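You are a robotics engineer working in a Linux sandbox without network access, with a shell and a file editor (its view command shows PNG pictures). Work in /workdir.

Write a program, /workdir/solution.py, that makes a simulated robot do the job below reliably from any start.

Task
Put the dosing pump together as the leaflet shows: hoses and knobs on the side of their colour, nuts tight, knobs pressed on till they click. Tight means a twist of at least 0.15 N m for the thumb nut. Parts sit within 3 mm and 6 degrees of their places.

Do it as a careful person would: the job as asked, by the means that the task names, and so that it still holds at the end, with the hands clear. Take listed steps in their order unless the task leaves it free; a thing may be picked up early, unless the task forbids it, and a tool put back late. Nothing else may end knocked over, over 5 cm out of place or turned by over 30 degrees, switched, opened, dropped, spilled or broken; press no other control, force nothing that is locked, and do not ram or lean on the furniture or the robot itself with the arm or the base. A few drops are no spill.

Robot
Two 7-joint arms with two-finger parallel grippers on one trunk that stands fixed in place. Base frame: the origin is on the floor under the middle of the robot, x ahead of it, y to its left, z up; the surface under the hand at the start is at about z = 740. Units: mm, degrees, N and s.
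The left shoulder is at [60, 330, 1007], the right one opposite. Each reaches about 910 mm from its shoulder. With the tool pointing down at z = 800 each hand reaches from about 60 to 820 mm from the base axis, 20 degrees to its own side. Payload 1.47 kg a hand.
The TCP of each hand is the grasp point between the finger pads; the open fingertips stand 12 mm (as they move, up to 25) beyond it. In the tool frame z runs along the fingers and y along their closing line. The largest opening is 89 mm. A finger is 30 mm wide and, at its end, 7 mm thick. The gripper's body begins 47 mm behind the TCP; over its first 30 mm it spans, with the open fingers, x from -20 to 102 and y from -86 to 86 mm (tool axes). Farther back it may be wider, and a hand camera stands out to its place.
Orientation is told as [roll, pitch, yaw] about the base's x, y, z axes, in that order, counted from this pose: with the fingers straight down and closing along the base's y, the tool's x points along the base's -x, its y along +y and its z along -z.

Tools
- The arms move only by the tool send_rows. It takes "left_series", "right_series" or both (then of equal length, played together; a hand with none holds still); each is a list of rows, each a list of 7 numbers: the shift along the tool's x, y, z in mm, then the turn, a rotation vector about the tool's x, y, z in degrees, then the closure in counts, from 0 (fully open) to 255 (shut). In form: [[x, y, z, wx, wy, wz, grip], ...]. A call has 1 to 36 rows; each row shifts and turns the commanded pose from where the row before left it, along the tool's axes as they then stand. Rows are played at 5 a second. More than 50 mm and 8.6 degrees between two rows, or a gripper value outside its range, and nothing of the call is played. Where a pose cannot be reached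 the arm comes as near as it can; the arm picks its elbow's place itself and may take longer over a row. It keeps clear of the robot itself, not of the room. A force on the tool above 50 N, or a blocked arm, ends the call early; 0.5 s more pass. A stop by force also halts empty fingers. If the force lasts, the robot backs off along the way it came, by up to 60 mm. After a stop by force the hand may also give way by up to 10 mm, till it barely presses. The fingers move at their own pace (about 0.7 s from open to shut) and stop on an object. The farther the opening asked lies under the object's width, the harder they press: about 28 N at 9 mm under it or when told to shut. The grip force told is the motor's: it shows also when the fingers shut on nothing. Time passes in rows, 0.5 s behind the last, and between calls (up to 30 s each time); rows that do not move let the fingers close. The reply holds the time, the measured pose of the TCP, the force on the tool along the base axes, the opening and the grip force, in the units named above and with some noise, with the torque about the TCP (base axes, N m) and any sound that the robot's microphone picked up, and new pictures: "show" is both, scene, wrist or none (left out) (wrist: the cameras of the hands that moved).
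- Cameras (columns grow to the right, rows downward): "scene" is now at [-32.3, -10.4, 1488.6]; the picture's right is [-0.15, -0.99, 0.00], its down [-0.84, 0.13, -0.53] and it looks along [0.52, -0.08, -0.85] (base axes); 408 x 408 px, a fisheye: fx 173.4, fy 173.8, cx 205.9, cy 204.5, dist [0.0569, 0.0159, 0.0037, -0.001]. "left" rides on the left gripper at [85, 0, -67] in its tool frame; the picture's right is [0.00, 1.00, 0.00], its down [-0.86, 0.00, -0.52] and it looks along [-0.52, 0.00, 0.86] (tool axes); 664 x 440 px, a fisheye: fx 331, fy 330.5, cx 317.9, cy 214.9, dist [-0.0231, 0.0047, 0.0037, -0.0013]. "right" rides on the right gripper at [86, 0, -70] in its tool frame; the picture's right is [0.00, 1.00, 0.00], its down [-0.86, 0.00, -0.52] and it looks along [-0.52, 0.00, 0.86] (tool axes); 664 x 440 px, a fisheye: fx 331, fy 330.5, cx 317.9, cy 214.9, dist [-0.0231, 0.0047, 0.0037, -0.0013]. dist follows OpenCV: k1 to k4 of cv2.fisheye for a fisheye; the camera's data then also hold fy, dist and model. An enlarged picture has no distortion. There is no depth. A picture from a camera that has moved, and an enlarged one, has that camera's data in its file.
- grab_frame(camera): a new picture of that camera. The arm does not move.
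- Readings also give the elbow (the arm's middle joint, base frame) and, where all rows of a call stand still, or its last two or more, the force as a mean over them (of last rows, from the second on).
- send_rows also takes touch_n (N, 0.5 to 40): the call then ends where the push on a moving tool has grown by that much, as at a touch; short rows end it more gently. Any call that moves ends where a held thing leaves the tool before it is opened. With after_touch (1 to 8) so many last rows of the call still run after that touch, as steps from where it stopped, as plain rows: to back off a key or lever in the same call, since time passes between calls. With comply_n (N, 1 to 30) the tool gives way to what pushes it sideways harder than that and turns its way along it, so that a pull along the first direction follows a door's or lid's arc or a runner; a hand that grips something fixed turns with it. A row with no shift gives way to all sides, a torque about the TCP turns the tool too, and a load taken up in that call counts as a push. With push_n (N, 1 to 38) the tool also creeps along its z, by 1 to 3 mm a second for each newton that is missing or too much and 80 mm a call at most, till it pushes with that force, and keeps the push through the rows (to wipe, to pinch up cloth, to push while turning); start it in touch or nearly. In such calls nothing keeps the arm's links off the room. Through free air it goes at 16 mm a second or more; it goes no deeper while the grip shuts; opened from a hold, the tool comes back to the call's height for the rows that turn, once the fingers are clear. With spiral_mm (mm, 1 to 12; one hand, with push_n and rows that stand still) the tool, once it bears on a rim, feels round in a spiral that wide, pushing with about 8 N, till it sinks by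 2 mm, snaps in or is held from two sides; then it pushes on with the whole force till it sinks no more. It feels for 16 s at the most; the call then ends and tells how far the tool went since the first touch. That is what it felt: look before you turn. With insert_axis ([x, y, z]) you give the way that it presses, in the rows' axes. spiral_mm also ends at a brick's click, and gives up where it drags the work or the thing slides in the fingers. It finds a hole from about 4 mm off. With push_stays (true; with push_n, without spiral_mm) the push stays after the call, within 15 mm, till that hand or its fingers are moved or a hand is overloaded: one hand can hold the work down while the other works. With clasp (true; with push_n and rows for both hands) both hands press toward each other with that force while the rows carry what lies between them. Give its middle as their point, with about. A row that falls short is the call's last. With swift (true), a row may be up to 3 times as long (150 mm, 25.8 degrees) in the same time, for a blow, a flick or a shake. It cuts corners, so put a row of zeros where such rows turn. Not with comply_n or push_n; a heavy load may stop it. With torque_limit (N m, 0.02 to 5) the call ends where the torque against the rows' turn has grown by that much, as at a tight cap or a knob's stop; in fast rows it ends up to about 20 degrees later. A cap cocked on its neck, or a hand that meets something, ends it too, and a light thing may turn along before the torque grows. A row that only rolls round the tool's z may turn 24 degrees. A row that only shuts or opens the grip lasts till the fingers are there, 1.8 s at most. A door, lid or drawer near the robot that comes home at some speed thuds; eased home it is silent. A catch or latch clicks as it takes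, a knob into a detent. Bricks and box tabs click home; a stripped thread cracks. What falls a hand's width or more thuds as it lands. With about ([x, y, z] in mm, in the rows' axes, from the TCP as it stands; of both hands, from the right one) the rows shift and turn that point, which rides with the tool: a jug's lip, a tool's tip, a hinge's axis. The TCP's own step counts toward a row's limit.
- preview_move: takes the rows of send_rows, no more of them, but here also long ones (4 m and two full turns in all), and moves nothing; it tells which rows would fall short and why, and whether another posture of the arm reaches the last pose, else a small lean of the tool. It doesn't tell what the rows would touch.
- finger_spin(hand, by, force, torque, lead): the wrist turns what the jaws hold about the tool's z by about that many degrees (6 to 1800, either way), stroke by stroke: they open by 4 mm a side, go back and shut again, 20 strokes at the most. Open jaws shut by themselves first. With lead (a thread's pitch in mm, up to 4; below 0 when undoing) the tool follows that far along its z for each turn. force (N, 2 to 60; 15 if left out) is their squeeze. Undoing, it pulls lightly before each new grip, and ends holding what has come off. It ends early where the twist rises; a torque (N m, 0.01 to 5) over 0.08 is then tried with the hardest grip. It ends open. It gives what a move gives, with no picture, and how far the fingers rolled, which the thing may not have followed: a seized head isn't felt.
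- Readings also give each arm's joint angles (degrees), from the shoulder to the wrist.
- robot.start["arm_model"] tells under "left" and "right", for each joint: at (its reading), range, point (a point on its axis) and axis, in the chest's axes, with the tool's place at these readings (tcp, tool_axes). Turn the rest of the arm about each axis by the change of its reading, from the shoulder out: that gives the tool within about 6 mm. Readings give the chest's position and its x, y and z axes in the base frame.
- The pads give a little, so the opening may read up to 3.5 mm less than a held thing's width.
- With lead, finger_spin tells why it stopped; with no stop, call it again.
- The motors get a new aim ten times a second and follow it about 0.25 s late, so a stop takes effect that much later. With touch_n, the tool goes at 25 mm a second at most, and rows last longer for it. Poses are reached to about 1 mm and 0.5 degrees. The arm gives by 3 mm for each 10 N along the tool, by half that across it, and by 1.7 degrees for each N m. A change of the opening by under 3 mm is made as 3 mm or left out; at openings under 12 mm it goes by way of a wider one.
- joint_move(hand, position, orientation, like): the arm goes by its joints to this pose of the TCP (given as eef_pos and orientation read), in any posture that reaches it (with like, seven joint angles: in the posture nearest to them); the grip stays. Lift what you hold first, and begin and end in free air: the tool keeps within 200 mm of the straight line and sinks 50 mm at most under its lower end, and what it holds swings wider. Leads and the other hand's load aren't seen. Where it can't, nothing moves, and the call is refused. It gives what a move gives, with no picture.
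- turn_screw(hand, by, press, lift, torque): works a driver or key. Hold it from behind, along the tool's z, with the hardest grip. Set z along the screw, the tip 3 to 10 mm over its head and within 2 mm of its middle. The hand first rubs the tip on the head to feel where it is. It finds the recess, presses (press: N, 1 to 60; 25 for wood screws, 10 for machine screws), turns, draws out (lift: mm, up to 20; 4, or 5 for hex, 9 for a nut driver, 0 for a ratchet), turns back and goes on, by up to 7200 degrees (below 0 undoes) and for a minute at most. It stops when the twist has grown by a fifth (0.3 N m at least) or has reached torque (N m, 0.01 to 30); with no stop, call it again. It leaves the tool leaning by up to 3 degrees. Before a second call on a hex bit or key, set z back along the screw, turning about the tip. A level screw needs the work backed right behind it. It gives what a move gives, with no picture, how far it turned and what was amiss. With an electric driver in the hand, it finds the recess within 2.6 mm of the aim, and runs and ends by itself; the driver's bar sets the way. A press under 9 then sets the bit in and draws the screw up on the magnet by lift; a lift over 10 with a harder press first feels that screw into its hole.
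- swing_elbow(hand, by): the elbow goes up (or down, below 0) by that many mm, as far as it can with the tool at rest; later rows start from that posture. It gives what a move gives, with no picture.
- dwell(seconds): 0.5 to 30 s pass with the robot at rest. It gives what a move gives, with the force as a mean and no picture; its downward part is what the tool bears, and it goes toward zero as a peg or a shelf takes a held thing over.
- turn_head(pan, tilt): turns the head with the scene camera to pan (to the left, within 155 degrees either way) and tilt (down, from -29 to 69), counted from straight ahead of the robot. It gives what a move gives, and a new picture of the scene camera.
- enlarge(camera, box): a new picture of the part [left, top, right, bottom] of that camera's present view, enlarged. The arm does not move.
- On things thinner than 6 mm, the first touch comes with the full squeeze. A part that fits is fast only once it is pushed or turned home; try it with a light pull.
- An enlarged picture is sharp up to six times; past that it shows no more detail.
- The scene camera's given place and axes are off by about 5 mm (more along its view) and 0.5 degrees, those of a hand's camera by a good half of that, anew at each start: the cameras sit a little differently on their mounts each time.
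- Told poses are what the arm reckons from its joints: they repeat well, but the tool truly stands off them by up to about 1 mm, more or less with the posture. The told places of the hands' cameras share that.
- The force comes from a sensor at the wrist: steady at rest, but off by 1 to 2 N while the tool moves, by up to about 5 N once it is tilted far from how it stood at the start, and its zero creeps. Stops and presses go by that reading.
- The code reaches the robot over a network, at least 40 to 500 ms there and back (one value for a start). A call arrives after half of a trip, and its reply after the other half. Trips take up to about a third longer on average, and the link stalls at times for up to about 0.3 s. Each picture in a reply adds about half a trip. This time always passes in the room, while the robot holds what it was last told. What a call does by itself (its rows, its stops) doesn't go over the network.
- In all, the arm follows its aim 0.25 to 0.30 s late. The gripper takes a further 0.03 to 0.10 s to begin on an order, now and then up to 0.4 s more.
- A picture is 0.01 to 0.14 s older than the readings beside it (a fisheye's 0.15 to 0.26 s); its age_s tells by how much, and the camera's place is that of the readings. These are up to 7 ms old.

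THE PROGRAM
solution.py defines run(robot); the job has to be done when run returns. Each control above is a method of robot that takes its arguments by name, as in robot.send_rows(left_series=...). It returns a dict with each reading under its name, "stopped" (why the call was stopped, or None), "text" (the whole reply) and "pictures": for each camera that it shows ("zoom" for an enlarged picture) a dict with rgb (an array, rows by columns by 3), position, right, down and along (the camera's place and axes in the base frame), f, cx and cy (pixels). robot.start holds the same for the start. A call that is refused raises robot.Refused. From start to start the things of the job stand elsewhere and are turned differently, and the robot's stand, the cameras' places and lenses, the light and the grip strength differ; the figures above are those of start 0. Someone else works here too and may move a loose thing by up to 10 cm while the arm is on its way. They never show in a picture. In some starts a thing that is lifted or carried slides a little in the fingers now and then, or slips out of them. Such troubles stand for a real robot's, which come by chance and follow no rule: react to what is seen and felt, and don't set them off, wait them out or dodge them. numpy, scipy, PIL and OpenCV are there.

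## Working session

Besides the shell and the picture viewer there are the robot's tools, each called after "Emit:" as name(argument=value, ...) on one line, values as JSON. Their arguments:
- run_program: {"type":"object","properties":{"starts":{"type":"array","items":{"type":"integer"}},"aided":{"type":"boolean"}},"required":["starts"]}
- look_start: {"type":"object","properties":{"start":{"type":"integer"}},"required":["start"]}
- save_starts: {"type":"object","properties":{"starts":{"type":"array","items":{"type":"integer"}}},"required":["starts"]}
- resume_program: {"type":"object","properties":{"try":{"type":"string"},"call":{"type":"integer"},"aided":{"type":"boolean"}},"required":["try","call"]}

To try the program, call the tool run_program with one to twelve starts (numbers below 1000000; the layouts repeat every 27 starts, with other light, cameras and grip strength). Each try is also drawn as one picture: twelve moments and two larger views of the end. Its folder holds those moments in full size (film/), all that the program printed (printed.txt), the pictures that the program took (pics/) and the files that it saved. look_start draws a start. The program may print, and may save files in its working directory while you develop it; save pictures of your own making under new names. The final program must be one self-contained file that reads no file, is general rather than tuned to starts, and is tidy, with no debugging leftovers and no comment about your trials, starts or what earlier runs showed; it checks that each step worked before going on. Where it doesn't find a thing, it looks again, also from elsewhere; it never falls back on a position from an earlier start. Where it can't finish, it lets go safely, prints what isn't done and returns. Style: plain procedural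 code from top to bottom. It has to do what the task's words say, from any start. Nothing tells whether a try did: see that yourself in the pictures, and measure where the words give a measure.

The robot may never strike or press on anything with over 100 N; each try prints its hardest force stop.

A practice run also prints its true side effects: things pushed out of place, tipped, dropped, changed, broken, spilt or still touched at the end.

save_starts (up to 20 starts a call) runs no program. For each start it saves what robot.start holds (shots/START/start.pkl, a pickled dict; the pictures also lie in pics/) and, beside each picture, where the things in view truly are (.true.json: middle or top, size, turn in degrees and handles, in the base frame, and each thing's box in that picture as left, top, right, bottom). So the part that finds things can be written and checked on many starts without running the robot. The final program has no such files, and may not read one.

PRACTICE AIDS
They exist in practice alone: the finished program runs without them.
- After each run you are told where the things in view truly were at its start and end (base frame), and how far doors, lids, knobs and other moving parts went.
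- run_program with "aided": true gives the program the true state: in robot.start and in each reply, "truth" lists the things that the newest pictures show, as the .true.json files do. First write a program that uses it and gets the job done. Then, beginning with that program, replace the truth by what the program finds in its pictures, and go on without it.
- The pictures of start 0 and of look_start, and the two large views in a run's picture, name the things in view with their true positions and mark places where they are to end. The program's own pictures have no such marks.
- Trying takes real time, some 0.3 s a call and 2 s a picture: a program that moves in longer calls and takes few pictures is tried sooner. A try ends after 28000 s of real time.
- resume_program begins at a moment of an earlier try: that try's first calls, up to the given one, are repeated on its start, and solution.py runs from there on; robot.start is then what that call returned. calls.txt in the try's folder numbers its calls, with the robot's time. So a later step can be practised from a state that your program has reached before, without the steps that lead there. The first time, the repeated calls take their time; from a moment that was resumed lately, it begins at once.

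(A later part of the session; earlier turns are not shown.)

```bash
cd /workdir; cat dev/hooks.py dev/aid.py dev/t1.py dev/e9.py dev/mont.py
```

```text
# ---- dev hooks
import pickle, os
_n=[0]
def note(*a):
    with open('log.txt','a') as f: print(f"[{job.reply['clock']:.0f}]",*[(round(float(x),2) if isinstance(x,(float,np.floating)) else x) for x in a],file=f)
np.set_printoptions(suppress=True,linewidth=200)
_fit=fit
FITS=[]
def fit(view,shape,guess,spread,reach=3.0,frame=np.eye(4)):
    pose,share=_fit(view,shape,guess,spread,reach,frame)
    im=np.clip(view.rgb*min(3,200/np.percentile(view.rgb,97)),0,255).astype(np.uint8).copy()
    for pts,n,c in outline(view,shape,pose):
        for p in project(view.lens,apply(inverse(eye(view))@pose,pts)): cv2.circle(im,tuple((p*16).astype(int)),14,(0,255,0),-1,cv2.LINE_AA,4)
    cv2.putText(im,f"{job.reply['clock']:.0f}s {share:.2f}",(5,655),0,.7,(255,255,0),2)
    os.makedirs('fits',exist_ok=True); cv2.imwrite(f'fit_{_n[0]:03d}.jpg',im[...,::-1]); _n[0]+=1
    return pose,share
def extra():
    std=('clock','left_','right_','chest','head pan','right joints','left joints')
    return [l for l in job.reply['text'].split('\n') if not l.startswith(std)]
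_call=call
def call(tool,**a):
    r=_call(tool,**a)
    if 'left_eef_pos' in r and tool not in('enlarge','grab_frame'):
        e=[l for l in extra() if 'picture' not in l and '.png' not in l]
        if e: note('   >',tool,e)
    return r
def begin(robot):
    job.robot=robot; job.reply=robot.start
    job.lens=robot.start['pictures']
    job.shoulder={h:np.array(robot.start['chest position'])+np.array(robot.start['arm_model'][h]['point'][0])@np.array(robot.start['chest axes']) for h in HANDS}
    job.aim={h:tool_pose(h) for h in HANDS}
    job.closure={h:0 for h in HANDS}
    job.parked={h:False for h in HANDS}
    job.mount={h:inverse(tool_pose(h))@camera_pose(job.lens[h]) for h in HANDS}
    job.mount_error={c:np.eye(4) for c in job.lens}
    job.balance={c:np.ones(3,np.float32) for c in job.lens}
    job.pump_shape=pump_shape(); job.fitted=[]; job.loose=[]
def from_truth(truth):
    for t in truth:
        n=t['name']; T=shift(*t['centre'][:2],TRAY)@turn(z=t['yaw'])
        if n=='dosing pump': job.pump=shift(*t['centre'])@turn(z=t['yaw'])
        for k in KINDS:
            if k in n:
                c=n.split()[0] if k in('hose','knob') else None
                T=T@shift(y={'hose':-27,'cover':-5}.get(k,0))
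                job.loose.append(SimpleNamespace(kind=k,colour=c,shape=part_shape(k,c),pose=T,seat=None))
import sys; sys.path.insert(0,'/workdir/dev')
import glob,pickle,time
for f in sorted(glob.glob('/workdir/src/[a-d]_*.py')): exec(compile(open(f).read(),f,'exec'))
np.set_printoptions(suppress=True,linewidth=200)
ANG={'pump':range(0,360,5),'tray':range(0,180,3),'rotor':range(0,180,10),'hose':range(0,360,6),'cover':range(0,360,10)}
def thing(k,c=None): return SimpleNamespace(kind=k,colour=c,marks=marks(k,c))
def mk(cam,pic):
    global call
    call=lambda *a,**k:{'pictures':{'zoom':pic}}
    return enlarge(cam,[0,0,1,1])
wrap=lambda a,p=360:(a+p/2)%p-p/2
for f in sorted(glob.glob('runs/013_start*/survey.pkl'))[int(sys.argv[1])::2]:
    d=pickle.load(open(f,'rb')); job.reply=d['start']; job.lens=d['start']['pictures']; job.balance={}
    job.mount={h:inverse(tool_pose(h))@camera_pose(job.lens[h]) for h in HANDS}; job.mount_error={c:np.eye(4) for c in job.lens}
    tr=d['start']['truth']+sum([w[3] for w in d['wrist']],[])
    def rep(v,k,c,around,r,n):
        t0=time.time(); F=spot(v,thing(k,c),around,r,list(ANG.get(k,[0]))); o=f'{k[:3]}'
        for s,p in F[:n+1]:
            best=None
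            for t in tr:
                if (k if k!='pump' else 'dosing') in t['name'] and (c or '') in t['name']:
                    T=shift(*t['centre'])@turn(z=t['yaw'])@shift(y={'hose':-27,'cover':-5}.get(k,0))
                    e=apart(T,p)
                    if best is None or e<best[0]: best=(e,wrap(heading(p[:3,0])-t['yaw'],180 if k in('rotor','tray') else 360))
            o+=f' {s:.2f}/'+(f'{best[0]:.0f}'+(f'/{best[1]:.0f}' if k in ANG else '') if best and best[0]<20 else 'X')
        return o+' |',F
    out=f[9:16]; t0=time.time()
    o,F=rep(mk('scene',d['head'][1]),'pump',None,shift(620,0,DECK),330,1); out+=' H'+o
    P=F[0][1]
    for i,c in ((0,'yellow'),(2,'blue')):
        v=mk(d['wrist'][i][0],d['wrist'][i][1]); vp=mk(d['wrist'][i][0],d['wrist'][i+1][1]); out+='\n   '
        o,F=rep(vp,'pump',None,P,25,1); out+=o
        o,F=rep(v,'tray',None,shift(P[0,3]+25,P[1,3]+(290 if i==0 else -290),TRAY),150,1); out+=o; T=F[0][1]
        for k in ('rotor','roller','hose','cover','nut','knob'): out+=rep(v,k,c if k in('hose','knob') else None,T,150,2 if k=='roller' else 1)[0]
    print(out,f'{time.time()-t0:.0f}s')
def survey_pose(hand,place,height=380):
    tool=outward_pose(hand,[*place,0])@turn(y=21)
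    cam=(tool@job.mount[hand])[:3,3]
    return shift(*(np.array([*place,TABLE+height])-cam))@tool
def run(robot):
    begin(robot); from_truth(robot.start['truth'])
    out={'start':robot.start,'head':[],'wrist':[]}
    for h in HANDS: park(h)
    r=call('turn_head',pan=0,tilt=45); pic=r['pictures']['scene']; out['scene']=pic; out['truth']=r['truth']
    for y in (-330,0,330):
        px=project(pic,apply(inverse(camera_pose(pic)),box(400,900,y-190,y+190,740,800)))
        c=(px.min(0)+px.max(0))/2; half=np.ptp(px,axis=0).max()/2
        out['head'].append(call('enlarge',camera='scene',box=[int(v) for v in (*(c-half),*(c+half))])['pictures']['zoom'])
    trays=[np.mean([p.pose[:2,3] for p in job.loose if (p.pose[1,3]>job.pump[1,3])==(h=='left')],axis=0) for h in HANDS]
    for h,place in (('left',trays[0]),('left',job.pump[:2,3]),('right',trays[1]),('right',job.pump[:2,3])):
        take_turn(h); jump(h,within_reach(h,survey_pose(h,place))); call('dwell',seconds=0.5)
        r=call('enlarge',camera=h,box=[112,0,552,440]); out['wrist'].append((h,r['pictures']['zoom'],tool_pose(h),r['truth']))
    pickle.dump(out,open('survey.pkl','wb'))
import sys
from PIL import Image, ImageDraw
def mont(files,out='/workdir/v.png',cols=2,size=664,rot=None):
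    rows=(len(files)+cols-1)//cols
    ims=[]
    for i,f in enumerate(files):
        r=f.endswith('@'); f=f.rstrip('@')
        a=Image.open(f).convert('RGB')
        if r: a=a.rotate(180)
        s=size/max(a.size); a=a.resize((int(a.size[0]*s),int(a.size[1]*s)),Image.LANCZOS)
        ImageDraw.Draw(a).text((3,3),f.split('/')[-1],fill=(0,255,0)); ims.append(a)
    h=max(a.size[1] for a in ims)
    im=Image.new('RGB',(cols*size,rows*h))
    for i,a in enumerate(ims): im.paste(a,((i%cols)*size,(i//cols)*h))
    im.save(out)
if __name__=='__main__':
    mont(sys.argv[3:],cols=int(sys.argv[1]),size=int(sys.argv[2]))
```

```bash
cd /workdir; cat dev/e8.py; ls runs/012_start4 runs/012_start4/* | head -60; cat runs/012_start4/printed.txt | head -80
```

```text
def true_of(part,hand,near):
    r=call('grab_frame',camera=hand)
    ts=[t for t in r['truth'] if part.kind in t['name'] and (part.colour or '') in t['name']]
    if not ts: return None
    return min(ts,key=lambda t:np.linalg.norm(np.array(t['centre'])-near))
def log(tag,part,hand):
    T=tool_pose(hand); t=true_of(part,hand,T[:3,3])
    if t is None: note('  ',tag,'unseen',reading(hand,'opening')); return
    note('  ',tag,np.round(apply(inverse(T),t['centre']),0),'yaw',round(wrap(t['yaw']-heading(T[:3,0]))),'tilt',t['tilt'],'open',reading(hand,'opening'),'at',t['centre'])
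def run(robot):
    begin(robot); from_truth(robot.start['truth'])
    for h in HANDS: park(h)
    order=list(KINDS)
    for part in sorted(job.loose,key=lambda p:order.index(p.kind)):
        best=None
        for c in SIDE:
            goal=job.pump@HEAD[c]@shift(z=65-KINDS[part.kind].entry-15)
            w=choose_grip(part,goal)
            if w and (best is None or w.cost<best[0].cost): best=(w,goal)
        if not best: note('skip',part.kind); continue
        way,goal=best; hand=way.hand
        note('==',part.kind,hand,np.round(part.pose[:3,3]))
        take_turn(hand); job.closure[hand]=closure_for(way.width+14)
        for attempt in range(3):
            tool=part.pose@turn(z=way.spin)@way.grip
            rise(hand); jump(hand,within_reach(hand,raised(tool,900-tool[2,3])))
            moved=False
            for h in (900-tool[2,3],60,25,0):
                line(hand,within_reach(hand,raised(tool,h)) if h else tool,step=25 if h else 6,**({} if h else dict(touch_n=6)))
                t=true_of(part,hand,part.pose[:3,3])
                T=shift(*t['centre'][:2],t['foot_top_z'][0]+2*(part.kind=='hose'))@turn(z=t['yaw'])@shift(y={'hose':-27,'cover':-5}.get(part.kind,0))
                if np.linalg.norm(T[:2,3]-part.pose[:2,3])>3:
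                    note('MOVED at',round(h),np.round(T[:3,3]-part.pose[:3,3]),t); part.pose=T; moved=True; break
            if not moved: break
        set_fingers(hand,0); log('grip',part,hand)
        over=raised(goal,KINDS[part.kind].entry+15)@way.grip
        up=within_reach(hand,raised(tool,over[2,3]-tool[2,3]))
        ok=True
        for tag,p,st in (('up',up,25),('over',over,30),('hover',over,0),('back',up,30),('down',raised(tool,3),20)):
            if st: line(hand,p,step=st)
            else: call('dwell',seconds=2)
            log(tag,part,hand)
            if reading(hand,'opening')<way.width-5:
                call('dwell',seconds=2); rise(hand); set_fingers(hand,88); log('LOST',part,hand); ok=False; break
        if ok: set_fingers(hand,way.width+14)
        rise(hand)
runs/012_start4/calls.txt
runs/012_start4/film.png
runs/012_start4/printed.txt
runs/012_start4/solution.py

runs/012_start4:
calls.txt
film
film.png
pics
printed.txt
solution.py

runs/012_start4/film:
00_0s.png
01_25s.png
02_41s.png
03_63s.png
04_90s.png
05_114s.png
06_136s.png
07_171s.png
08_216s.png
09_270s.png
10_319s.png
11_385s.png

runs/012_start4/pics:
000_left.json
000_left.png
000_right.json
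000_right.png
000_scene.json
000_scene.png
006_right.json
006_right.png
009_right.json
009_right.png
011_right.json
011_right.png
013_right.json
013_right.png
015_right.json
015_right.png
018_right.json
018_right.png
020_right.json
020_right.png
022_right.json
022_right.png
025_right.json
025_right.png
027_right.json
027_right.png
033_right.json
033_right.png
035_right.json
035_right.png
038_right.json
038_right.png
[7] == rotor right [515. 170. 744.]
[17]    grip [ 0.  0. 23.] yaw -180 tilt 0 open 18.0 at [515.0, 170.0, 756.0]
[18]    up [ 0.  0. 23.] yaw -180 tilt 0 open 18.0 at [515.0, 170.0, 869.0]
[20]    over [-0. -0. 23.] yaw -180 tilt 0 open 18.0 at [514.0, 29.0, 869.0]
[23]    hover [-0.  0. 23.] yaw -180 tilt 0 open 18.0 at [514.0, 29.0, 869.0]
[25]    back [ 1. -0. 22.] yaw 180 tilt 0 open 18.0 at [515.0, 170.0, 869.0]
[27]    down [ 1.  1. 23.] yaw -180 tilt 0 open 18.0 at [516.0, 171.0, 760.0]
[30] == rotor right [ 515. -250.  744.]
[39]    grip [-0.  0. 23.] yaw -180 tilt 0 open 18.0 at [515.0, -250.0, 756.0]
[40]    up [-0.  0. 23.] yaw -180 tilt 0 open 18.0 at [515.0, -250.0, 870.0]
[43]    over [ 0.  0. 22.] yaw -180 tilt 0 open 18.0 at [515.0, 29.0, 869.0]
[46]    hover [ 0.  1. 23.] yaw -180 tilt 0 open 18.0 at [515.0, 29.0, 869.0]
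[49]    back [ 0. -0. 23.] yaw -180 tilt 0 open 18.0 at [515.0, -250.0, 870.0]
[51]    down [-0.  0. 22.] yaw -180 tilt 0 open 18.0 at [515.0, -250.0, 759.0]
[54] == roller left [495. 235. 744.]
[66]    grip [-9.  0. 25.] yaw -80 tilt 0 open 14.8 at [495.0, 235.0, 753.0]
[68]    up [-8. -1. 25.] yaw -80 tilt 0 open 14.8 at [495.0, 235.0, 866.0]
[71]    over [-9. -0. 25.] yaw -80 tilt 1 open 14.8 at [506.0, -90.0, 866.0]
[74]    hover [-9. -0. 25.] yaw -80 tilt 1 open 14.8 at [506.0, -90.0, 866.0]
[77]    back [-8.  0. 25.] yaw -80 tilt 0 open 14.8 at [495.0, 235.0, 866.0]
[80]    down [-8. -1. 25.] yaw -80 tilt 0 open 14.8 at [495.0, 236.0, 757.0]
[84] == roller left [545. 235. 744.]
[91]    grip [-9. -0. 25.] yaw -80 tilt 0 open 14.8 at [545.0, 235.0, 753.0]
[93]    up [-8. -0. 24.] yaw -77 tilt 0 open 14.4 at [545.0, 236.0, 867.0]
[96]    over [-8. -1. 24.] yaw -76 tilt 0 open 14.4 at [507.0, -91.0, 866.0]
[99]    hover [-8.  0. 25.] yaw -76 tilt 0 open 14.4 at [506.0, -91.0, 866.0]
[102]    back [-9. -1. 25.] yaw -77 tilt 0 open 14.4 at [545.0, 236.0, 867.0]
[104]    down [-8.  0. 25.] yaw -77 tilt 0 open 14.4 at [546.0, 235.0, 756.0]
[107] == roller right [ 495. -315.  744.]
[118]    grip [ 9.  0. 25.] yaw -100 tilt 0 open 14.8 at [495.0, -315.0, 753.0]
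[120]    up [ 9.  0. 25.] yaw -100 tilt 0 open 14.8 at [495.0, -315.0, 866.0]
[124]    over [ 9.  0. 25.] yaw -100 tilt 0 open 14.8 at [514.0, 29.0, 866.0]
[126]    hover [ 8.  0. 25.] yaw -100 tilt 0 open 14.8 at [514.0, 28.0, 866.0]
[129]    back [ 9.  0. 25.] yaw -100 tilt 0 open 14.8 at [495.0, -315.0, 866.0]
[131]    down [ 8.  0. 25.] yaw -100 tilt 0 open 14.8 at [495.0, -315.0, 756.0]
[134] == roller right [ 545. -315.  744.]
[142]    grip [ 9.  0. 25.] yaw -100 tilt 0 open 14.8 at [545.0, -315.0, 753.0]
[144]    up [ 9.  0. 25.] yaw -100 tilt 0 open 14.8 at [545.0, -315.0, 866.0]
[147]    over [ 9.  0. 24.] yaw -100 tilt 0 open 14.8 at [515.0, 29.0, 866.0]
[150]    hover [ 9.  1. 25.] yaw -100 tilt 0 open 14.8 at [515.0, 29.0, 866.0]
[153]    back [ 8.  0. 25.] yaw -100 tilt 0 open 14.8 at [545.0, -316.0, 866.0]
[155]    down [ 9. -0. 25.] yaw -100 tilt 0 open 14.8 at [545.0, -315.0, 756.0]
[158] == hose left [605. 185. 744.]
[169]    grip [-0. 27. 25.] yaw -180 tilt 0 open 12.0 at [632.0, 185.0, 755.0]
[171]    up [-0. 28. 24.] yaw -180 tilt 0 open 12.0 at [632.0, 185.0, 868.0]
[174]    > send_rows ['left hand out of reach, approached as far as the arm can: row 13 (row 13: joint 7 at its end (1 is at the shoulder); short by 12.0 mm and 8.0 degrees)']
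[174]    over [-1. 28. 25.] yaw -180 tilt 0 open 12.0 at [549.0, 63.0, 868.0]
[177]    hover [-1. 28. 25.] yaw -180 tilt 0 open 12.0 at [550.0, 64.0, 868.0]
[180]    > send_rows ['left hand out of reach, approached as far as the arm can: row 12 (row 12: the arm is stretched; short by 16.0 mm and 8.0 degrees)']
[180]    back [-2. 26. 31.] yaw -180 tilt 0 open 12.0 at [720.0, 13.0, 862.0]
[182]    down [-1. 27. 32.] yaw -180 tilt 1 open 12.0 at [720.0, 12.0, 752.0]
[185]    > send_rows ['left hand out of reach, approached as far as the arm can: row 5 (row 5: the arm is stretched; short by 9.0 mm and 0.0 degrees)']
[185] == hose right [ 605. -265.  744.]
[198]    grip [ -0. -28.  25.] yaw 0 tilt 0 open 12.0 at [633.0, -265.0, 755.0]
[200]    up [  0. -27.  25.] yaw 0 tilt 0 open 12.0 at [632.0, -265.0, 868.0]
[205]    over [ -1. -27.  25.] yaw 0 tilt 0 open 12.0 at [487.0, 30.0, 868.0]
[208]    hover [ -1. -27.  25.] yaw 0 tilt 0 open 12.0 at [487.0, 30.0, 868.0]
[213]    back [ -0. -28.  25.] yaw 0 tilt 0 open 12.0 at [633.0, -265.0, 868.0]
[215]    down [ -0. -27.  25.] yaw 0 tilt 0 open 12.0 at [632.0, -264.0, 758.0]
[218] == cover left [630. 300. 744.]
[230]    grip [ 2.  5. 35.] yaw -160 tilt 0 open 19.6 at [635.0, 300.0, 765.0]
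[232]    up [ 2.  5. 35.] yaw -160 tilt 0 open 19.6 at [634.0, 300.0, 878.0]
[236]    > send_rows ['left hand out of reach, approached as far as the arm can: row 15 (row 15: joint 7 at its end (1 is at the shoulder); short by 9.0 mm and 4.0 degrees)']
[236]    over [ 1.  5. 35.] yaw -160 tilt 0 open 19.6 at [546.0, 45.0, 878.0]
[238]    hover [ 1.  5. 35.] yaw -160 tilt 0 open 19.6 at [546.0, 47.0, 878.0]
[241]    > send_rows ['left hand out of reach, approached as far as the arm can: row 10 (row 10: the arm is stretched; short by 10.0 mm and 4.0 degrees)']
[241]    back [ 2.  5. 35.] yaw -160 tilt 0 open 19.6 at [724.0, 83.0, 878.0]
[243]    down [ 2.  5. 36.] yaw -161 tilt 2 open 19.6 at [724.0, 83.0, 768.0]
[246]    > send_rows ['left hand out of reach, approached as far as the arm can: row 5 (row 5: the arm is stretched; short by 9.0 mm and 0.0 degrees)']
[246] == cover right [ 630. -380.  744.]
[260]    grip [ 2. -5. 35.] yaw -20 tilt 0 open 19.6 at [635.0, -380.0, 765.0]
[262]    up [ 2. -5. 36.] yaw -20 tilt 0 open 19.6 at [635.0, -380.0, 878.0]
[267]    over [ 3. -5. 35.] yaw -20 tilt 0 open 19.6 at [509.0, 30.0, 878.0]
[270]    hover [ 2. -5. 35.] yaw -20 tilt 0 open 19.6 at [509.0, 29.0, 878.0]
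[275]    back [ 1. -5. 36.] yaw -20 tilt 0 open 19.6 at [635.0, -380.0, 878.0]
[277]    down [ 1. -4. 35.] yaw -20 tilt 0 open 19.6 at [635.0, -380.0, 768.0]
[280] == nut left [500. 285. 744.]
[292]    grip [-0. -1. 21.] yaw -79 tilt 0 open 24.4 at [500.0, 286.0, 751.0]
[294]    up [ 1. -0. 21.] yaw -79 tilt 0 open 24.4 at [500.0, 285.0, 864.0]
[296]    over [-1.  0. 22.] yaw -79 tilt 0 open 24.4 at [514.0, 29.0, 863.0]
```

View /workdir/start0/pics/000_right.png

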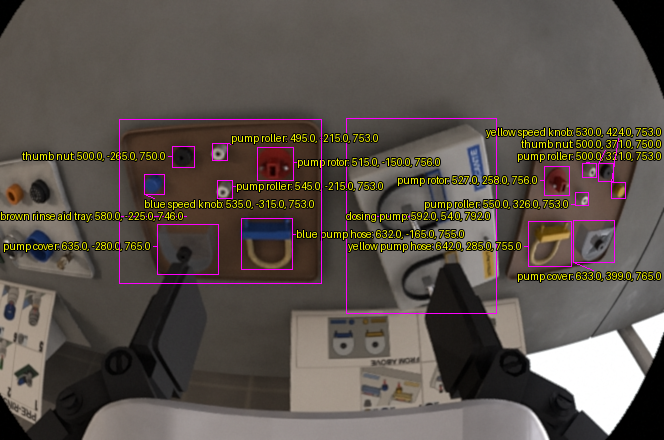

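```bash
cd /workdir; cut -c1-210 runs/011_start4/printed.txt | head -150; cat dev/e7.py
```

```text
[26] calib right [ 0.86  0.79 -2.95  0.19 -0.1  -0.17  0.09  0.29 -0.03 -0.08  0.01 -0.26] 2.69
[30] part knob [ 534.9 -415.4  743.6] [ 0.  0. 50.] 0.21
[36] grip 21.6 27.6 [0.1 0.  0.1]
[42] held knob [-4.96  0.34  3.82] [ 1.17  0.76 -0.  ] 0.77
[42] pump [0.13 0.21 0.27] [-0.03  0.04  0.05] 0.92
[47] knob 6 True 5.44 [ 0.5  0.3 -0.2] []
[48] knob 4 True 3.54 [0.2 0.2 0. ] []
[50] knob 2 True 1.34 [0.1 0.  0.1] []
[51] knob 0 True 0.34 [0.1 0.  1.5] []
[53] knob -2 True 0.34 [-0.4 -0.3  3.5] []
[54] knob -4 True 0.24 [-0.6 -0.8  6.1] []
[55] knob -6 True 0.24 [-2.2 -1.7  8.9] []
[57] knob -9 True 0.04 [-4.4 -3.2 13.4] []
[59] knob -12 True -0.56 [-6.2 -4.2 17.1] []
[60] knob -15 True -2.56 [-7.5 -5.  18.7] ['heard: snap']
[65] == install cover None right 0 [  -0.   -0. -160.] 0.9
[70] part cover [ 630.  -380.5  745. ] [  0.   0. -90.] 0.71
[76] grip 19.6 28.0 [0.1 0.  0.5]
[83] held cover [0.78 0.68 0.11] [-0.19  0.6   0.11] 0.51
[83] pump [-0.02 -0.25 -0.25] [-0.05 -0.06 -0.02] 0.88
[90] lower -3 True [ 1.03 -0.66  1.06] [-1.5 -1.1  6.3] [-0.09  0.14 -0.01] []
[96] pump [0.01 0.14 0.36] [-0.07 -0.04  0.02] 0.82
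[96] seat cover [ 0.64 -0.4   0.88] [0.14 0.28 0.27] 0.63
[100] part nut [ 499.9 -365.1  743.7] [ 0.  0. 30.] 0.43
[107] grip 24.4 27.9 [0.1 0.  0. ]
[113] held nut [0. 0. 0.] [ 0. -0.  0.] 0.0
[113] pump [-0.13 -0.26 -0.22] [-0.13 -0.02 -0.06] 0.8
[117] lower 0 False [ 1.78 -1.84 20.87] [0.  0.1 1. ] [-0.02  0.    0.01] []
[118] [0.  0.3 0.8] [-0.03  0.02  0.01]
[118] twist 7.5 [37.5 25.2  0.9 97.8 -0.2 56.2 -7.6] []
[121] fwd 7 151.3 19.87 0.0 [ 0.6 -0.1  1.8] [-0.01  0.01  0.01] []
[121] twist 7.5 [ 60.3  28.  -26.2  96.8  14.4  57.8 151.3] ["right joints allow a turn about the tool's z of: [50.0, -360.0]"]
[126] back 13 -142.9 0.0 [0.1 0.1 0.1] [-0.01  0.02  0.  ] []
[128] fwd 12 129.8 18.17 0.0 [ 0.3 -0.3 -0.2] [0.04 0.05 0.  ] []
[128] twist 7.5 [ 55.6  26.9 -20.2  97.5  10.9  56.6 129.8] ["right joints allow a turn about the tool's z of: [50.0, -340.0]"]
[133] back 12 -143.0 0.0 [0.1 0.  0. ] [-0.01  0.03  0.  ] []
[136] fwd 12 129.1 16.77 0.0 [-0.1  0.2  0. ] [-0.04 -0.01  0.01] []
[136] twist 7.5 [ 56.2  27.1 -21.   97.6  11.7  56.5 129.1] ["right joints allow a turn about the tool's z of: [50.0, -340.0]"]
[141] back 12 -142.3 0.0 [ 0.2  0.  -0.1] [0.01 0.04 0.01] []
[144] fwd 12 128.7 15.37 0.0 [ 0.   0.1 -0.1] [-0.02  0.01  0.  ] []
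[144] twist 7.5 [ 57.3  27.4 -22.3  97.6  12.2  56.5 128.7] ["right joints allow a turn about the tool's z of: [50.0, -340.0]"]
[149] back 12 -142.8 0.0 [ 0.1  0.2 -0.2] [-0.03  0.02  0.01] []
[152] fwd 12 129.3 14.97 0.0 [0.3 0.5 0.1] [-0.06  0.03  0.01] []
[152] twist 7.5 [ 56.   27.2 -20.6  97.7  11.3  56.3 129.3] ["right joints allow a turn about the tool's z of: [70.0, -340.0]"]
[156] back 12 -142.9 0.0 [0.2 0.2 0. ] [-0.02  0.03  0.  ] []
[159] fwd 12 129.0 14.77 0.0 [ 0.  -1.8  3. ] [-0.07  0.01  0.01] []
[159] twist 7.5 [ 56.9  27.4 -21.9  97.7  12.1  56.2 129. ] ["right joints allow a turn about the tool's z of: [70.0, -340.0]"]
[164] back 12 -142.4 0.0 [-0.9  1.3  2.1] [ 0.    0.04 -0.02] []
[167] fwd 12 128.8 13.87 0.0 [ 1.6 -1.7  3.9] [-0.08 -0.02  0.03] []
[167] twist 7.5 [ 57.9  27.8 -23.   97.6  12.4  56.4 128.8] ["right joints allow a turn about the tool's z of: [70.0, -340.0]"]
[172] back 12 -142.3 0.0 [-0.5  0.8  2.8] [ 0.04  0.07 -0.01] []
[176] fwd 12 129.2 13.27 0.0 [ 1.8 -3.1  4.6] [-0.12  0.03  0.04] []
[178] spin 0.2 ['fingers rolled: 0.0', 'strokes: 0', 'stopped: the jaws are shut, and hold nothing'] 13.37 [0.01 0.01 0.  ]
[180] spin 0.3 ['fingers rolled: 0.0', 'strokes: 0', 'stopped: the jaws are shut, and hold nothing'] 13.37 [ 0.   -0.01  0.01]
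[182] spin 0.45 ['fingers rolled: 0.0', 'strokes: 0', 'stopped: the jaws are shut, and hold nothing'] 13.37 [0.   0.   0.01]
[184] spin 0.7 ['fingers rolled: 0.0', 'strokes: 0', 'stopped: the jaws are shut, and hold nothing'] 13.37 [0.01 0.02 0.01]
[186] spin 1.0 ['fingers rolled: 0.0', 'strokes: 0', 'stopped: the jaws are shut, and hold nothing'] 13.37 [0.01 0.01 0.01]
def extra():
    std=('clock','left_','right_','chest','head pan','right joints','left joints')
    return [l for l in job.reply['text'].split('\n') if not l.startswith(std)]
def run(robot):
    begin(robot); from_truth(robot.start['truth'])
    for h in HANDS: park(h)
    calibrate('right')
    job.loose=[p for p in job.loose if p.pose[1,3]<0]
    c='blue'
    def get(k): return [p for p in job.loose if p.kind==k][0]
    part=get('knob'); seat=KNOB_SHAFT[c]
    way=choose_grip(part,job.pump@seat,('right',)); hand='right'
    hold=pick(part,way); hold=bring(hand,part,hold,seat,KNOB_SHAFT[c]@shift(y=30))
    for h in (6,4,2,0,-2,-4,-6,-9,-12,-15):
        done=line(hand,raised(job.pump@seat,h)@inverse(hold),step=1,settle=2)
        note('knob',h,done,height_over(hand,hold,seat),reading(hand,'wrist_force'),extra())
        if not done or reading(hand,'wrist_force')[2]>35: break
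    let_go(hand,way.width)
    part=get('cover'); install(part,HEAD[c],HEAD[c])
    part=get('nut'); seat=HEAD[c]@shift(z=42)
    way=choose_grip(part,job.pump@seat,('right',))
    hold=pick(part,way); hold=bring(hand,part,hold,seat,HEAD[c])
    lower(hand, hold, seat, 0, force=4, step=1)
    call('dwell',seconds=0.5); note(reading(hand,'wrist_force'),reading(hand,'wrist_torque'))
    for k in range(8):
        tw=job.reply['right_joint angles'][6]
        room=[l for l in job.reply['text'].split('\n') if 'allow' in l]
        tw=arm_figures(hand,job.aim[hand])[1]
        note('twist',tw,reading(hand,'joint angles'),room)
        back=-(150+(-1)*0-0)
        # go back to the stroke's start, open
        cur=reading(hand,'joint angles')[6]
        n=int(round((cur+156)/24)) if k else 0
        if n:
            job.closure[hand]=closure_for(33)
            rows=[[0]*6+[job.closure[hand]]]+[[0,0,0,0,0,-24,job.closure[hand]]]*n+[[0]*6+[job.closure[hand]]]+[[0]*6+[255]]
            call('send_rows',right_series=rows); job.closure[hand]=255
            note('back',n,reading(hand,'joint angles')[6],reading(hand,'opening'),reading(hand,'wrist_force'),reading(hand,'wrist_torque'),extra())
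        cur=reading(hand,'joint angles')[6]
        n=int(round((156-cur)/24))
        r=send(hand,[[0,0,24/360,0,0,24]]*n,torque_limit=0.1)
        note('fwd',n,reading(hand,'joint angles')[6],height_over(hand,hold,seat),reading(hand,'opening'),reading(hand,'wrist_force'),reading(hand,'wrist_torque'),extra())
        if r['stopped']: break
    for t in (0.2,0.3,0.45,0.7,1.0):
        reply=call("finger_spin", hand=hand, by=720, force=15, torque=t, lead=1.0)
        note('spin',t,extra(),height_over(hand,hold,seat),reading(hand,'wrist_torque'))
    job.aim[hand]=tool_pose(hand)
    let_go(hand,way.width)
```

```bash
cd /workdir; cat dev/lay.py; python3 dev/lay.py 2>&1 | head -70 | cut -c1-220
```

```text
import json,glob,numpy as np
def things(s):
    th={}
    for f in glob.glob(f'/workdir/shots/{s}/pics/*.true.json'):
        for t in json.load(open(f))['things']: th[(t['name'],tuple(t['centre']))]=t
    return list(th.values())
if __name__=='__main__':
  SH={'L':np.array([60,330]),'R':np.array([60,-330])}
  for s in range(27):
    T=things(s); p=[t for t in T if t['name']=='dosing pump'][0]
    a=np.radians(p['yaw']); R=np.array([[np.cos(a),-np.sin(a)],[np.sin(a),np.cos(a)]]); c=np.array(p['centre'][:2])
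    d=lambda q:'%3.0f/%3.0f'%tuple(np.linalg.norm(c+R@q-SH[h]) for h in 'LR')
    o=f"{s:2d} {c} {p['yaw']:5.0f} Yhead {d([-60,30])} Ysock {d([-60,-10])} Yknob {d([-27,-62])} | Bhead {d([60,30])} Bsock {d([60,-10])} Bknob {d([27,-62])} | "
    for t in T:
        if 'cover' in t['name']: o+='cov %3.0f '%min(np.linalg.norm(np.array(t['centre'][:2])-[5,0]-SH[h]) for h in 'LR')
        if 'hose' in t['name']: o+='hose %3.0f '%min(np.linalg.norm(np.array(t['centre'][:2])-[27,0]-SH[h]) for h in 'LR')
    print(o)
  seen=set()
  for s in range(30):
    for t in things(s):
        if not any(k in t['name'] for k in('pump r','hose','cover','nut','knob','dosing pump','brown')): print(s,t['name'],t['centre'],t['size'],t['yaw'],t['tilt'])
 0 [592.  54.]  -157 Yhead 661/709 Ysock 632/717 Yknob 572/698 | Bhead 588/591 Bsock 555/600 Bknob 535/647 | hose 557 cov 572 hose 569 cov 572 
 1 [578. -50.]   -14 Yhead 576/568 Ysock 592/539 Yknob 644/528 | Bhead 688/654 Bsock 702/628 Bknob 693/571 | hose 612 cov 621 hose 604 cov 633 
 2 [596. -93.]   -10 Yhead 616/556 Ysock 636/531 Yknob 692/530 | Bhead 724/653 Bsock 741/632 Bknob 737/578 | hose 636 cov 627 hose 595 cov 628 
 3 [596. -46.]    78 Yhead 654/546 Ysock 689/578 Yknob 722/640 | Bhead 605/625 Bsock 643/654 Bknob 703/672 | hose 565 cov 568 hose 549 cov 572 
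 4 [540. -33.]    86 Yhead 613/506 Ysock 645/540 Yknob 669/602 | Bhead 545/579 Bsock 580/609 Bknob 641/631 | hose 564 cov 571 hose 549 cov 572 
 5 [544. -37.]    -6 Yhead 541/539 Ysock 563/513 Yknob 620/508 | Bhead 646/632 Bsock 664/609 Bknob 664/554 | hose 550 cov 573 hose 557 cov 570 
 6 [574. -87.]   -89 Yhead 650/622 Ysock 617/587 Yknob 597/526 | Bhead 724/575 Bsock 695/537 Bknob 635/501 | hose 578 cov 574 hose 545 cov 579 
 7 [664. -85.]   102 Yhead 758/614 Ysock 784/654 Yknob 796/709 | Bhead 669/636 Bsock 698/675 Bknob 759/718 | hose 674 cov 675 hose 646 cov 689 
 8 [ 686. -145.]   -88 Yhead 774/699 Ysock 741/661 Yknob 721/601 | Bhead 847/670 Bsock 818/631 Bknob 757/586 | hose 690 cov 685 hose 646 cov 687 
 9 [612. -92.]   -41 Yhead 638/606 Ysock 634/568 Yknob 667/534 | Bhead 757/655 Bsock 754/621 Bknob 721/559 | hose 674 cov 675 hose 645 cov 677 
10 [571. -88.]  -180 Yhead 726/609 Ysock 702/624 Yknob 645/618 | Bhead 636/498 Bsock 608/517 Bknob 601/572 | hose 632 cov 631 hose 595 cov 628 
11 [499. -37.]  -164 Yhead 632/578 Ysock 600/588 Yknob 539/575 | Bhead 567/462 Bsock 532/475 Bknob 506/525 | hose 571 cov 559 hose 557 cov 563 
12 [733. -89.]   -92 Yhead 792/766 Ysock 756/730 Yknob 726/669 | Bhead 850/724 Bsock 816/685 Bknob 754/647 | hose 722 cov 724 hose 699 cov 739 
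13 [561. -56.]   166 Yhead 699/598 Ysock 684/623 Yknob 636/633 | Bhead 592/507 Bsock 574/536 Bknob 585/597 | hose 564 cov 571 hose 555 cov 568 
14 [511. -89.]   -19 Yhead 549/497 Ysock 566/465 Yknob 620/448 | Bhead 660/575 Bsock 675/547 Bknob 667/488 | hose 579 cov 576 hose 553 cov 570 
15 [652.  11.]    29 Yhead 616/624 Ysock 651/623 Yknob 712/658 | Bhead 683/744 Bsock 715/743 Bknob 739/712 | hose 603 cov 620 hose 601 cov 622 
16 [541. -14.]   161 Yhead 658/592 Ysock 647/621 Yknob 603/641 | Bhead 544/516 Bsock 531/549 Bknob 550/611 | hose 560 cov 570 hose 565 cov 567 
17 [591. -80.]    16 Yhead 612/534 Ysock 646/526 Yknob 707/553 | Bhead 685/651 Bsock 716/645 Bknob 737/607 | hose 626 cov 627 hose 590 cov 631 
18 [697. -44.]  -103 Yhead 752/759 Ysock 713/729 Yknob 671/668 | Bhead 787/689 Bsock 750/655 Bknob 689/633 | hose 658 cov 683 hose 648 cov 672 
19 [ 591. -146.]   164 Yhead 780/597 Ysock 764/617 Yknob 714/621 | Bhead 674/496 Bsock 655/520 Bknob 663/579 | hose 645 cov 642 hose 608 cov 637 
20 [510. -88.]   -82 Yhead 590/562 Ysock 562/526 Yknob 555/465 | Bhead 680/523 Bsock 656/484 Bknob 600/443 | hose 583 cov 583 hose 541 cov 585 
21 [534.  53.]   174 Yhead 616/634 Ysock 601/660 Yknob 552/673 | Bhead 509/546 Bsock 490/576 Bknob 501/637 | hose 557 cov 574 hose 571 cov 574 
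22 [567.  51.]    76 Yhead 569/569 Ysock 606/596 Yknob 646/656 | Bhead 537/665 Bsock 576/688 Bknob 633/695 | hose 593 cov 628 hose 617 cov 622 
23 [592.   7.]   -56 Yhead 583/661 Ysock 564/621 Yknob 574/568 | Bhead 689/664 Bsock 674/624 Bknob 625/569 | hose 609 cov 621 hose 606 cov 620 
24 [565.   2.]    27 Yhead 547/549 Ysock 584/544 Yknob 645/574 | Bhead 610/668 Bsock 643/663 Bknob 669/628 | hose 611 cov 619 hose 606 cov 632 
25 [669.  69.]    31 Yhead 604/670 Ysock 638/668 Yknob 699/701 | Bhead 677/790 Bsock 707/788 Bknob 729/755 | hose 696 cov 723 hose 716 cov 718 
26 [ 572. -108.]   -87 Yhead 657/609 Ysock 626/573 Yknob 611/512 | Bhead 737/569 Bsock 710/530 Bknob 650/491 | hose 579 cov 576 hose 545 cov 579 
1 spray rose [590.0, -655.0, 754.0] [41.0, 41.0, 20.0] -90.0 0
25 new cartridge [685.0, -710.0, 764.0] [18.0, 18.0, 40.0] -90.0 0
```

```bash
cd /workdir; ls runs/010_start5 runs/010_start5/fits | head -80; cut -c1-200 runs/010_start5/printed.txt | head -120
```

```text
runs/010_start5:
calls.txt
film
film.png
fit_000.jpg
fit_001.jpg
fit_002.jpg
fit_003.jpg
fit_004.jpg
fit_005.jpg
fit_006.jpg
fit_007.jpg
fit_008.jpg
fit_009.jpg
fit_010.jpg
fit_011.jpg
fit_012.jpg
fit_013.jpg
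fit_014.jpg
fit_015.jpg
fit_016.jpg
fit_017.jpg
fit_018.jpg
fit_019.jpg
fit_020.jpg
fit_021.jpg
fit_022.jpg
fit_023.jpg
fit_024.jpg
fit_025.jpg
fit_026.jpg
fit_027.jpg
fit_028.jpg
fit_029.jpg
fit_030.jpg
fit_031.jpg
fit_032.jpg
fit_033.jpg
fit_034.jpg
fit_035.jpg
fit_036.jpg
fit_037.jpg
fit_038.jpg
fit_039.jpg
fit_040.jpg
fit_041.jpg
fit_042.jpg
fits
pics
printed.txt
solution.py

runs/010_start5/fits:
[28] calib right [ 2.55  2.14 -2.68  0.02 -0.35 -0.01 -0.05  0.36 -0.03 -0.06  0.01 -0.23] 3.25
[28] == install rotor None right 180 [  0.   0. 180.] 0.7
[33] part rotor [ 514.9 -199.4  743.7] [ 0.  0. 90.] 0.88
[42] grip 17.8 24.8 [ 0.  -0.1  0.1]
[49] held rotor [-0.6   0.37  0.11] [ 0.01  0.02 -0.02] 0.63
[49] pump [-0.1  -0.34  0.12] [-0.1   0.05  0.01] 0.9
[54] lower 44 True [ 0.38  0.21 44.5 ] [ 0.1 -0.1 -0.1] [ 0.01 -0.03  0.01] []
[58] lower 12 True [ 0.5   0.03 12.  ] [ 0.4 -0.1 -0.3] [ 0.02 -0.02  0.  ] []
[61] lower -3 True [ 0.75  0.21 -0.6 ] [-0.7 -0.7  3.4] [0.05 0.02 0.01] []
[67] pump [-0.03  0.2  -0.23] [ 0.02  0.14 -0.01] 0.86
[67] seat rotor [-0.9   0.22 -1.4 ] [-0.2  -0.1  -0.51] 0.7
[67] == install roller None right 100 [  0.   0. 180.] 1.1
[72] part roller [ 494.7 -264.7  744.2] [ 0.  0. 10.] 0.99
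[80] grip 14.7 24.5 [ 0.  -0.1  0. ]
[88] held roller [ 4.07  0.38 -5.65] [ 0.14  4.42 -0.04] 0.38
[88] pump [ 0.04 -0.15  0.13] [-0.02  0.12 -0.01] 0.91
[96] lower -3 True [0.63 0.78 1.61] [-2.3 -1.5  6.4] [-0.05  0.   -0.04] []
[102] pump [-0.19  0.12 -0.07] [ 0.04  0.2  -0.06] 0.79
[102] seat roller [0.53 0.83 2.08] [-0.18  0.25  0.  ] 0.65
[102] == install roller None right 280 [0. 0. 0.] 0.1
[107] part roller [ 545.  -264.7  744.3] [  -0.   -0. -170.] 1.0
[115] grip 14.7 24.9 [ 0.2 -0.3  0.3]
[122] held roller [-0.27  0.28  0.66] [-0.13  0.01  0.02] 0.66
[122] pump [-0.2   0.18  0.01] [-0.09  0.13  0.06] 0.9
[129] lower -3 True [-0.67 -0.72  1.4 ] [-0.7 -1.   6. ] [-0.03  0.09  0.02] []
[136] pump [ 0.11 -0.09 -0.18] [ 0.05  0.11 -0.01] 0.85
[136] seat roller [-0.42 -0.86  2.12] [ 0.15 -0.27 -0.  ] 0.89
[136] == install hose blue right 0 [  0.   0. 180.] 1.1
[141] part hose [ 605.  -215.4  744.2] [ -0.  -0. -90.] 0.88
[149] grip 11.9 25.1 [-0.2 -0.2  0.3]
[156] held hose [ 7.05  0.9  -7.47] [ -0.13 -11.8   -0.62] 0.68
[156] pump [ 0.14 -0.06  0.17] [ 0.05  0.09 -0.04] 0.81
[162] lower -3 True [0.56 0.45 0.65] [-1.3 -1.6  4.7] [0.12 0.04 0.03] []
[168] pump [-1.96 -0.08 -1.75] [ 0.37 -0.24  0.99] 0.24
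[168] seat hose [-1.77  1.39 -4.66] [ 0.4  -0.86 -0.98] 0.64
[168] == install cover None right 0 [  -0.   -0. -120.] 0.2
[172] part cover [ 630.3 -330.1  744.7] [ -0.  -0. -90.] 0.61
[180] grip 19.9 24.7 [-0.1 -0.3  0.2]
[188] held cover [-1.72  0.49  0.33] [-3.83  2.17 -0.04] 0.58
[188] pump [ 0.04 -2.24 -0.9 ] [-0.32  0.23 -1.42] 0.42
[196] lower -3 False [1.47 2.11 3.57] [ 3.3  2.4 -0.2] [ 0.13 -0.12  0.01] []
[202] pump [1.55 0.75 2.06] [ 0.71  0.48 -0.33] 0.51
[202] seat cover [-1.53  0.48  3.68] [-3.72  2.42 -0.51] 0.59
[202] == install nut None right 60 [  -0.   -0. -140.] 0.0
[207] part nut [ 499.8 -314.8  743.8] [  0.   0. -30.] 0.46
[215] grip 24.5 25.4 [-0.2 -0.4  0.1]
[222] held nut [-1.51  0.29  1.79] [-0.11  0.15  0.01] 0.82
[222] pump [0.24 1.77 0.87] [-0.02  0.02  0.77] 0.63
[228] lower 0 False [-0.19 -0.17  5.67] [-0.6 -0.9  0.3] [ 0.06 -0.02  0.02] []
[291] ['head pan, tilt: [10.5, 45.5]', 'fingers rolled: 1080.0', 'strokes: 7'] None 2.57 37.4
[351] ['head pan, tilt: [10.5, 45.5]', 'fingers rolled: 890.0', 'strokes: 6'] None 1.37 37.4
[384] ['fingers rolled: 183.0', 'strokes: 4', 'stopped: the twist at the wrist rose to the torque asked for'] the twist at the wrist rose to the torque asked for 1.18 37.4
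[389] pump [-0.2   0.17 -0.21] [0.   0.01 0.09] 0.6
[389] seat nut [ 0.28  0.26 -0.13] [-0.58 -0.23 -0.  ] 0.58
[389] == install knob blue right 40 [  -0.   -0. -140.] 0.0
[394] part knob [ 535.2 -364.7  743.8] [  0.   0. -50.] 0.16
[402] grip 21.7 25.4 [ 0.1 -0.5 -0.5]
[411] held knob [-4.9   0.23  4.82] [-0.66  0.71  0.  ] 0.83
[411] pump [0.3  0.42 0.4 ] [ 0.03 -0.04  0.02] 0.87
[417] lower 0 True [0.77 0.05 0.55] [-0.7 -1.   1.6] [ 0.11 -0.05 -0.01] []
[420] lower -10 True [ 0.9   0.41 -0.55] [-5.4 -3.5 15.1] [ 0.07  0.08 -0.01] []
[427] pump [-0.18  0.37 -0.36] [ 0.06  0.04 -0.05] 0.9
[427] seat knob [-2.07 -1.46 -5.98] [-0.77  0.86  0.  ] 0.95
clock: 427.0
left_eef_pos: [359.8, 500.2, 996.6]
left_orientation: [0.2, 0.2, -150.7]
left_wrist_force: [0.1, 0.4, 0.0]
left_mean force: [0.03, 0.28, -0.07]
left_wrist_torque: [-0.05, 0.02, -0.02]
left_opening: 88.9
left_gripper_force: 0.1
left_joint angles: [-28.4, -25.7, -1.2, 136.7, -0.3, 68.8, 0.0]
left_elbow: [-11.0, 293.1, 1294.1]
right_eef_pos: [543.9, -115.5, 895.6]
right_orientation: [0.0, 0.0, -146.2]
right_wrist_force: [-0.1, -0.8, -0.8]
right_mean force: [-0.01, -0.84, -1.12]
right_wrist_torque: [0.13, -0.02, 0.0]
right_opening: 29.7
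right_gripper_force: 0.0
right_joint angles: [22.9, 15.4, 1.0, 109.7, -0.3, 54.9, -9.7]
right_elbow: [178.1, -278.9, 1275.9]
right joints allow a turn about the tool's z of: [190.0, -170.0]
chest position: [-0.1, 0.1, 1007.1]
chest axes: [[1.0, 0.0, 0.0], [0.0, 1.0, 0.0], [0.0, 0.0, 1.0]]
head pan, tilt: [10.5, 45.5]
```

```bash
cd /workdir; r=runs/010_start5; python3 dev/mont.py 4 460 $r/fit_009.jpg $r/fit_010.jpg $r/fit_014.jpg $r/fit_022.jpg $r/fit_024.jpg $r/fit_025.jpg $r/fit_029.jpg $r/fit_030.jpg $r/fit_034.jpg $r/fit_035.jpg $r/fit_039.jpg $r/fit_041.jpg
```

```text
(no output)
```

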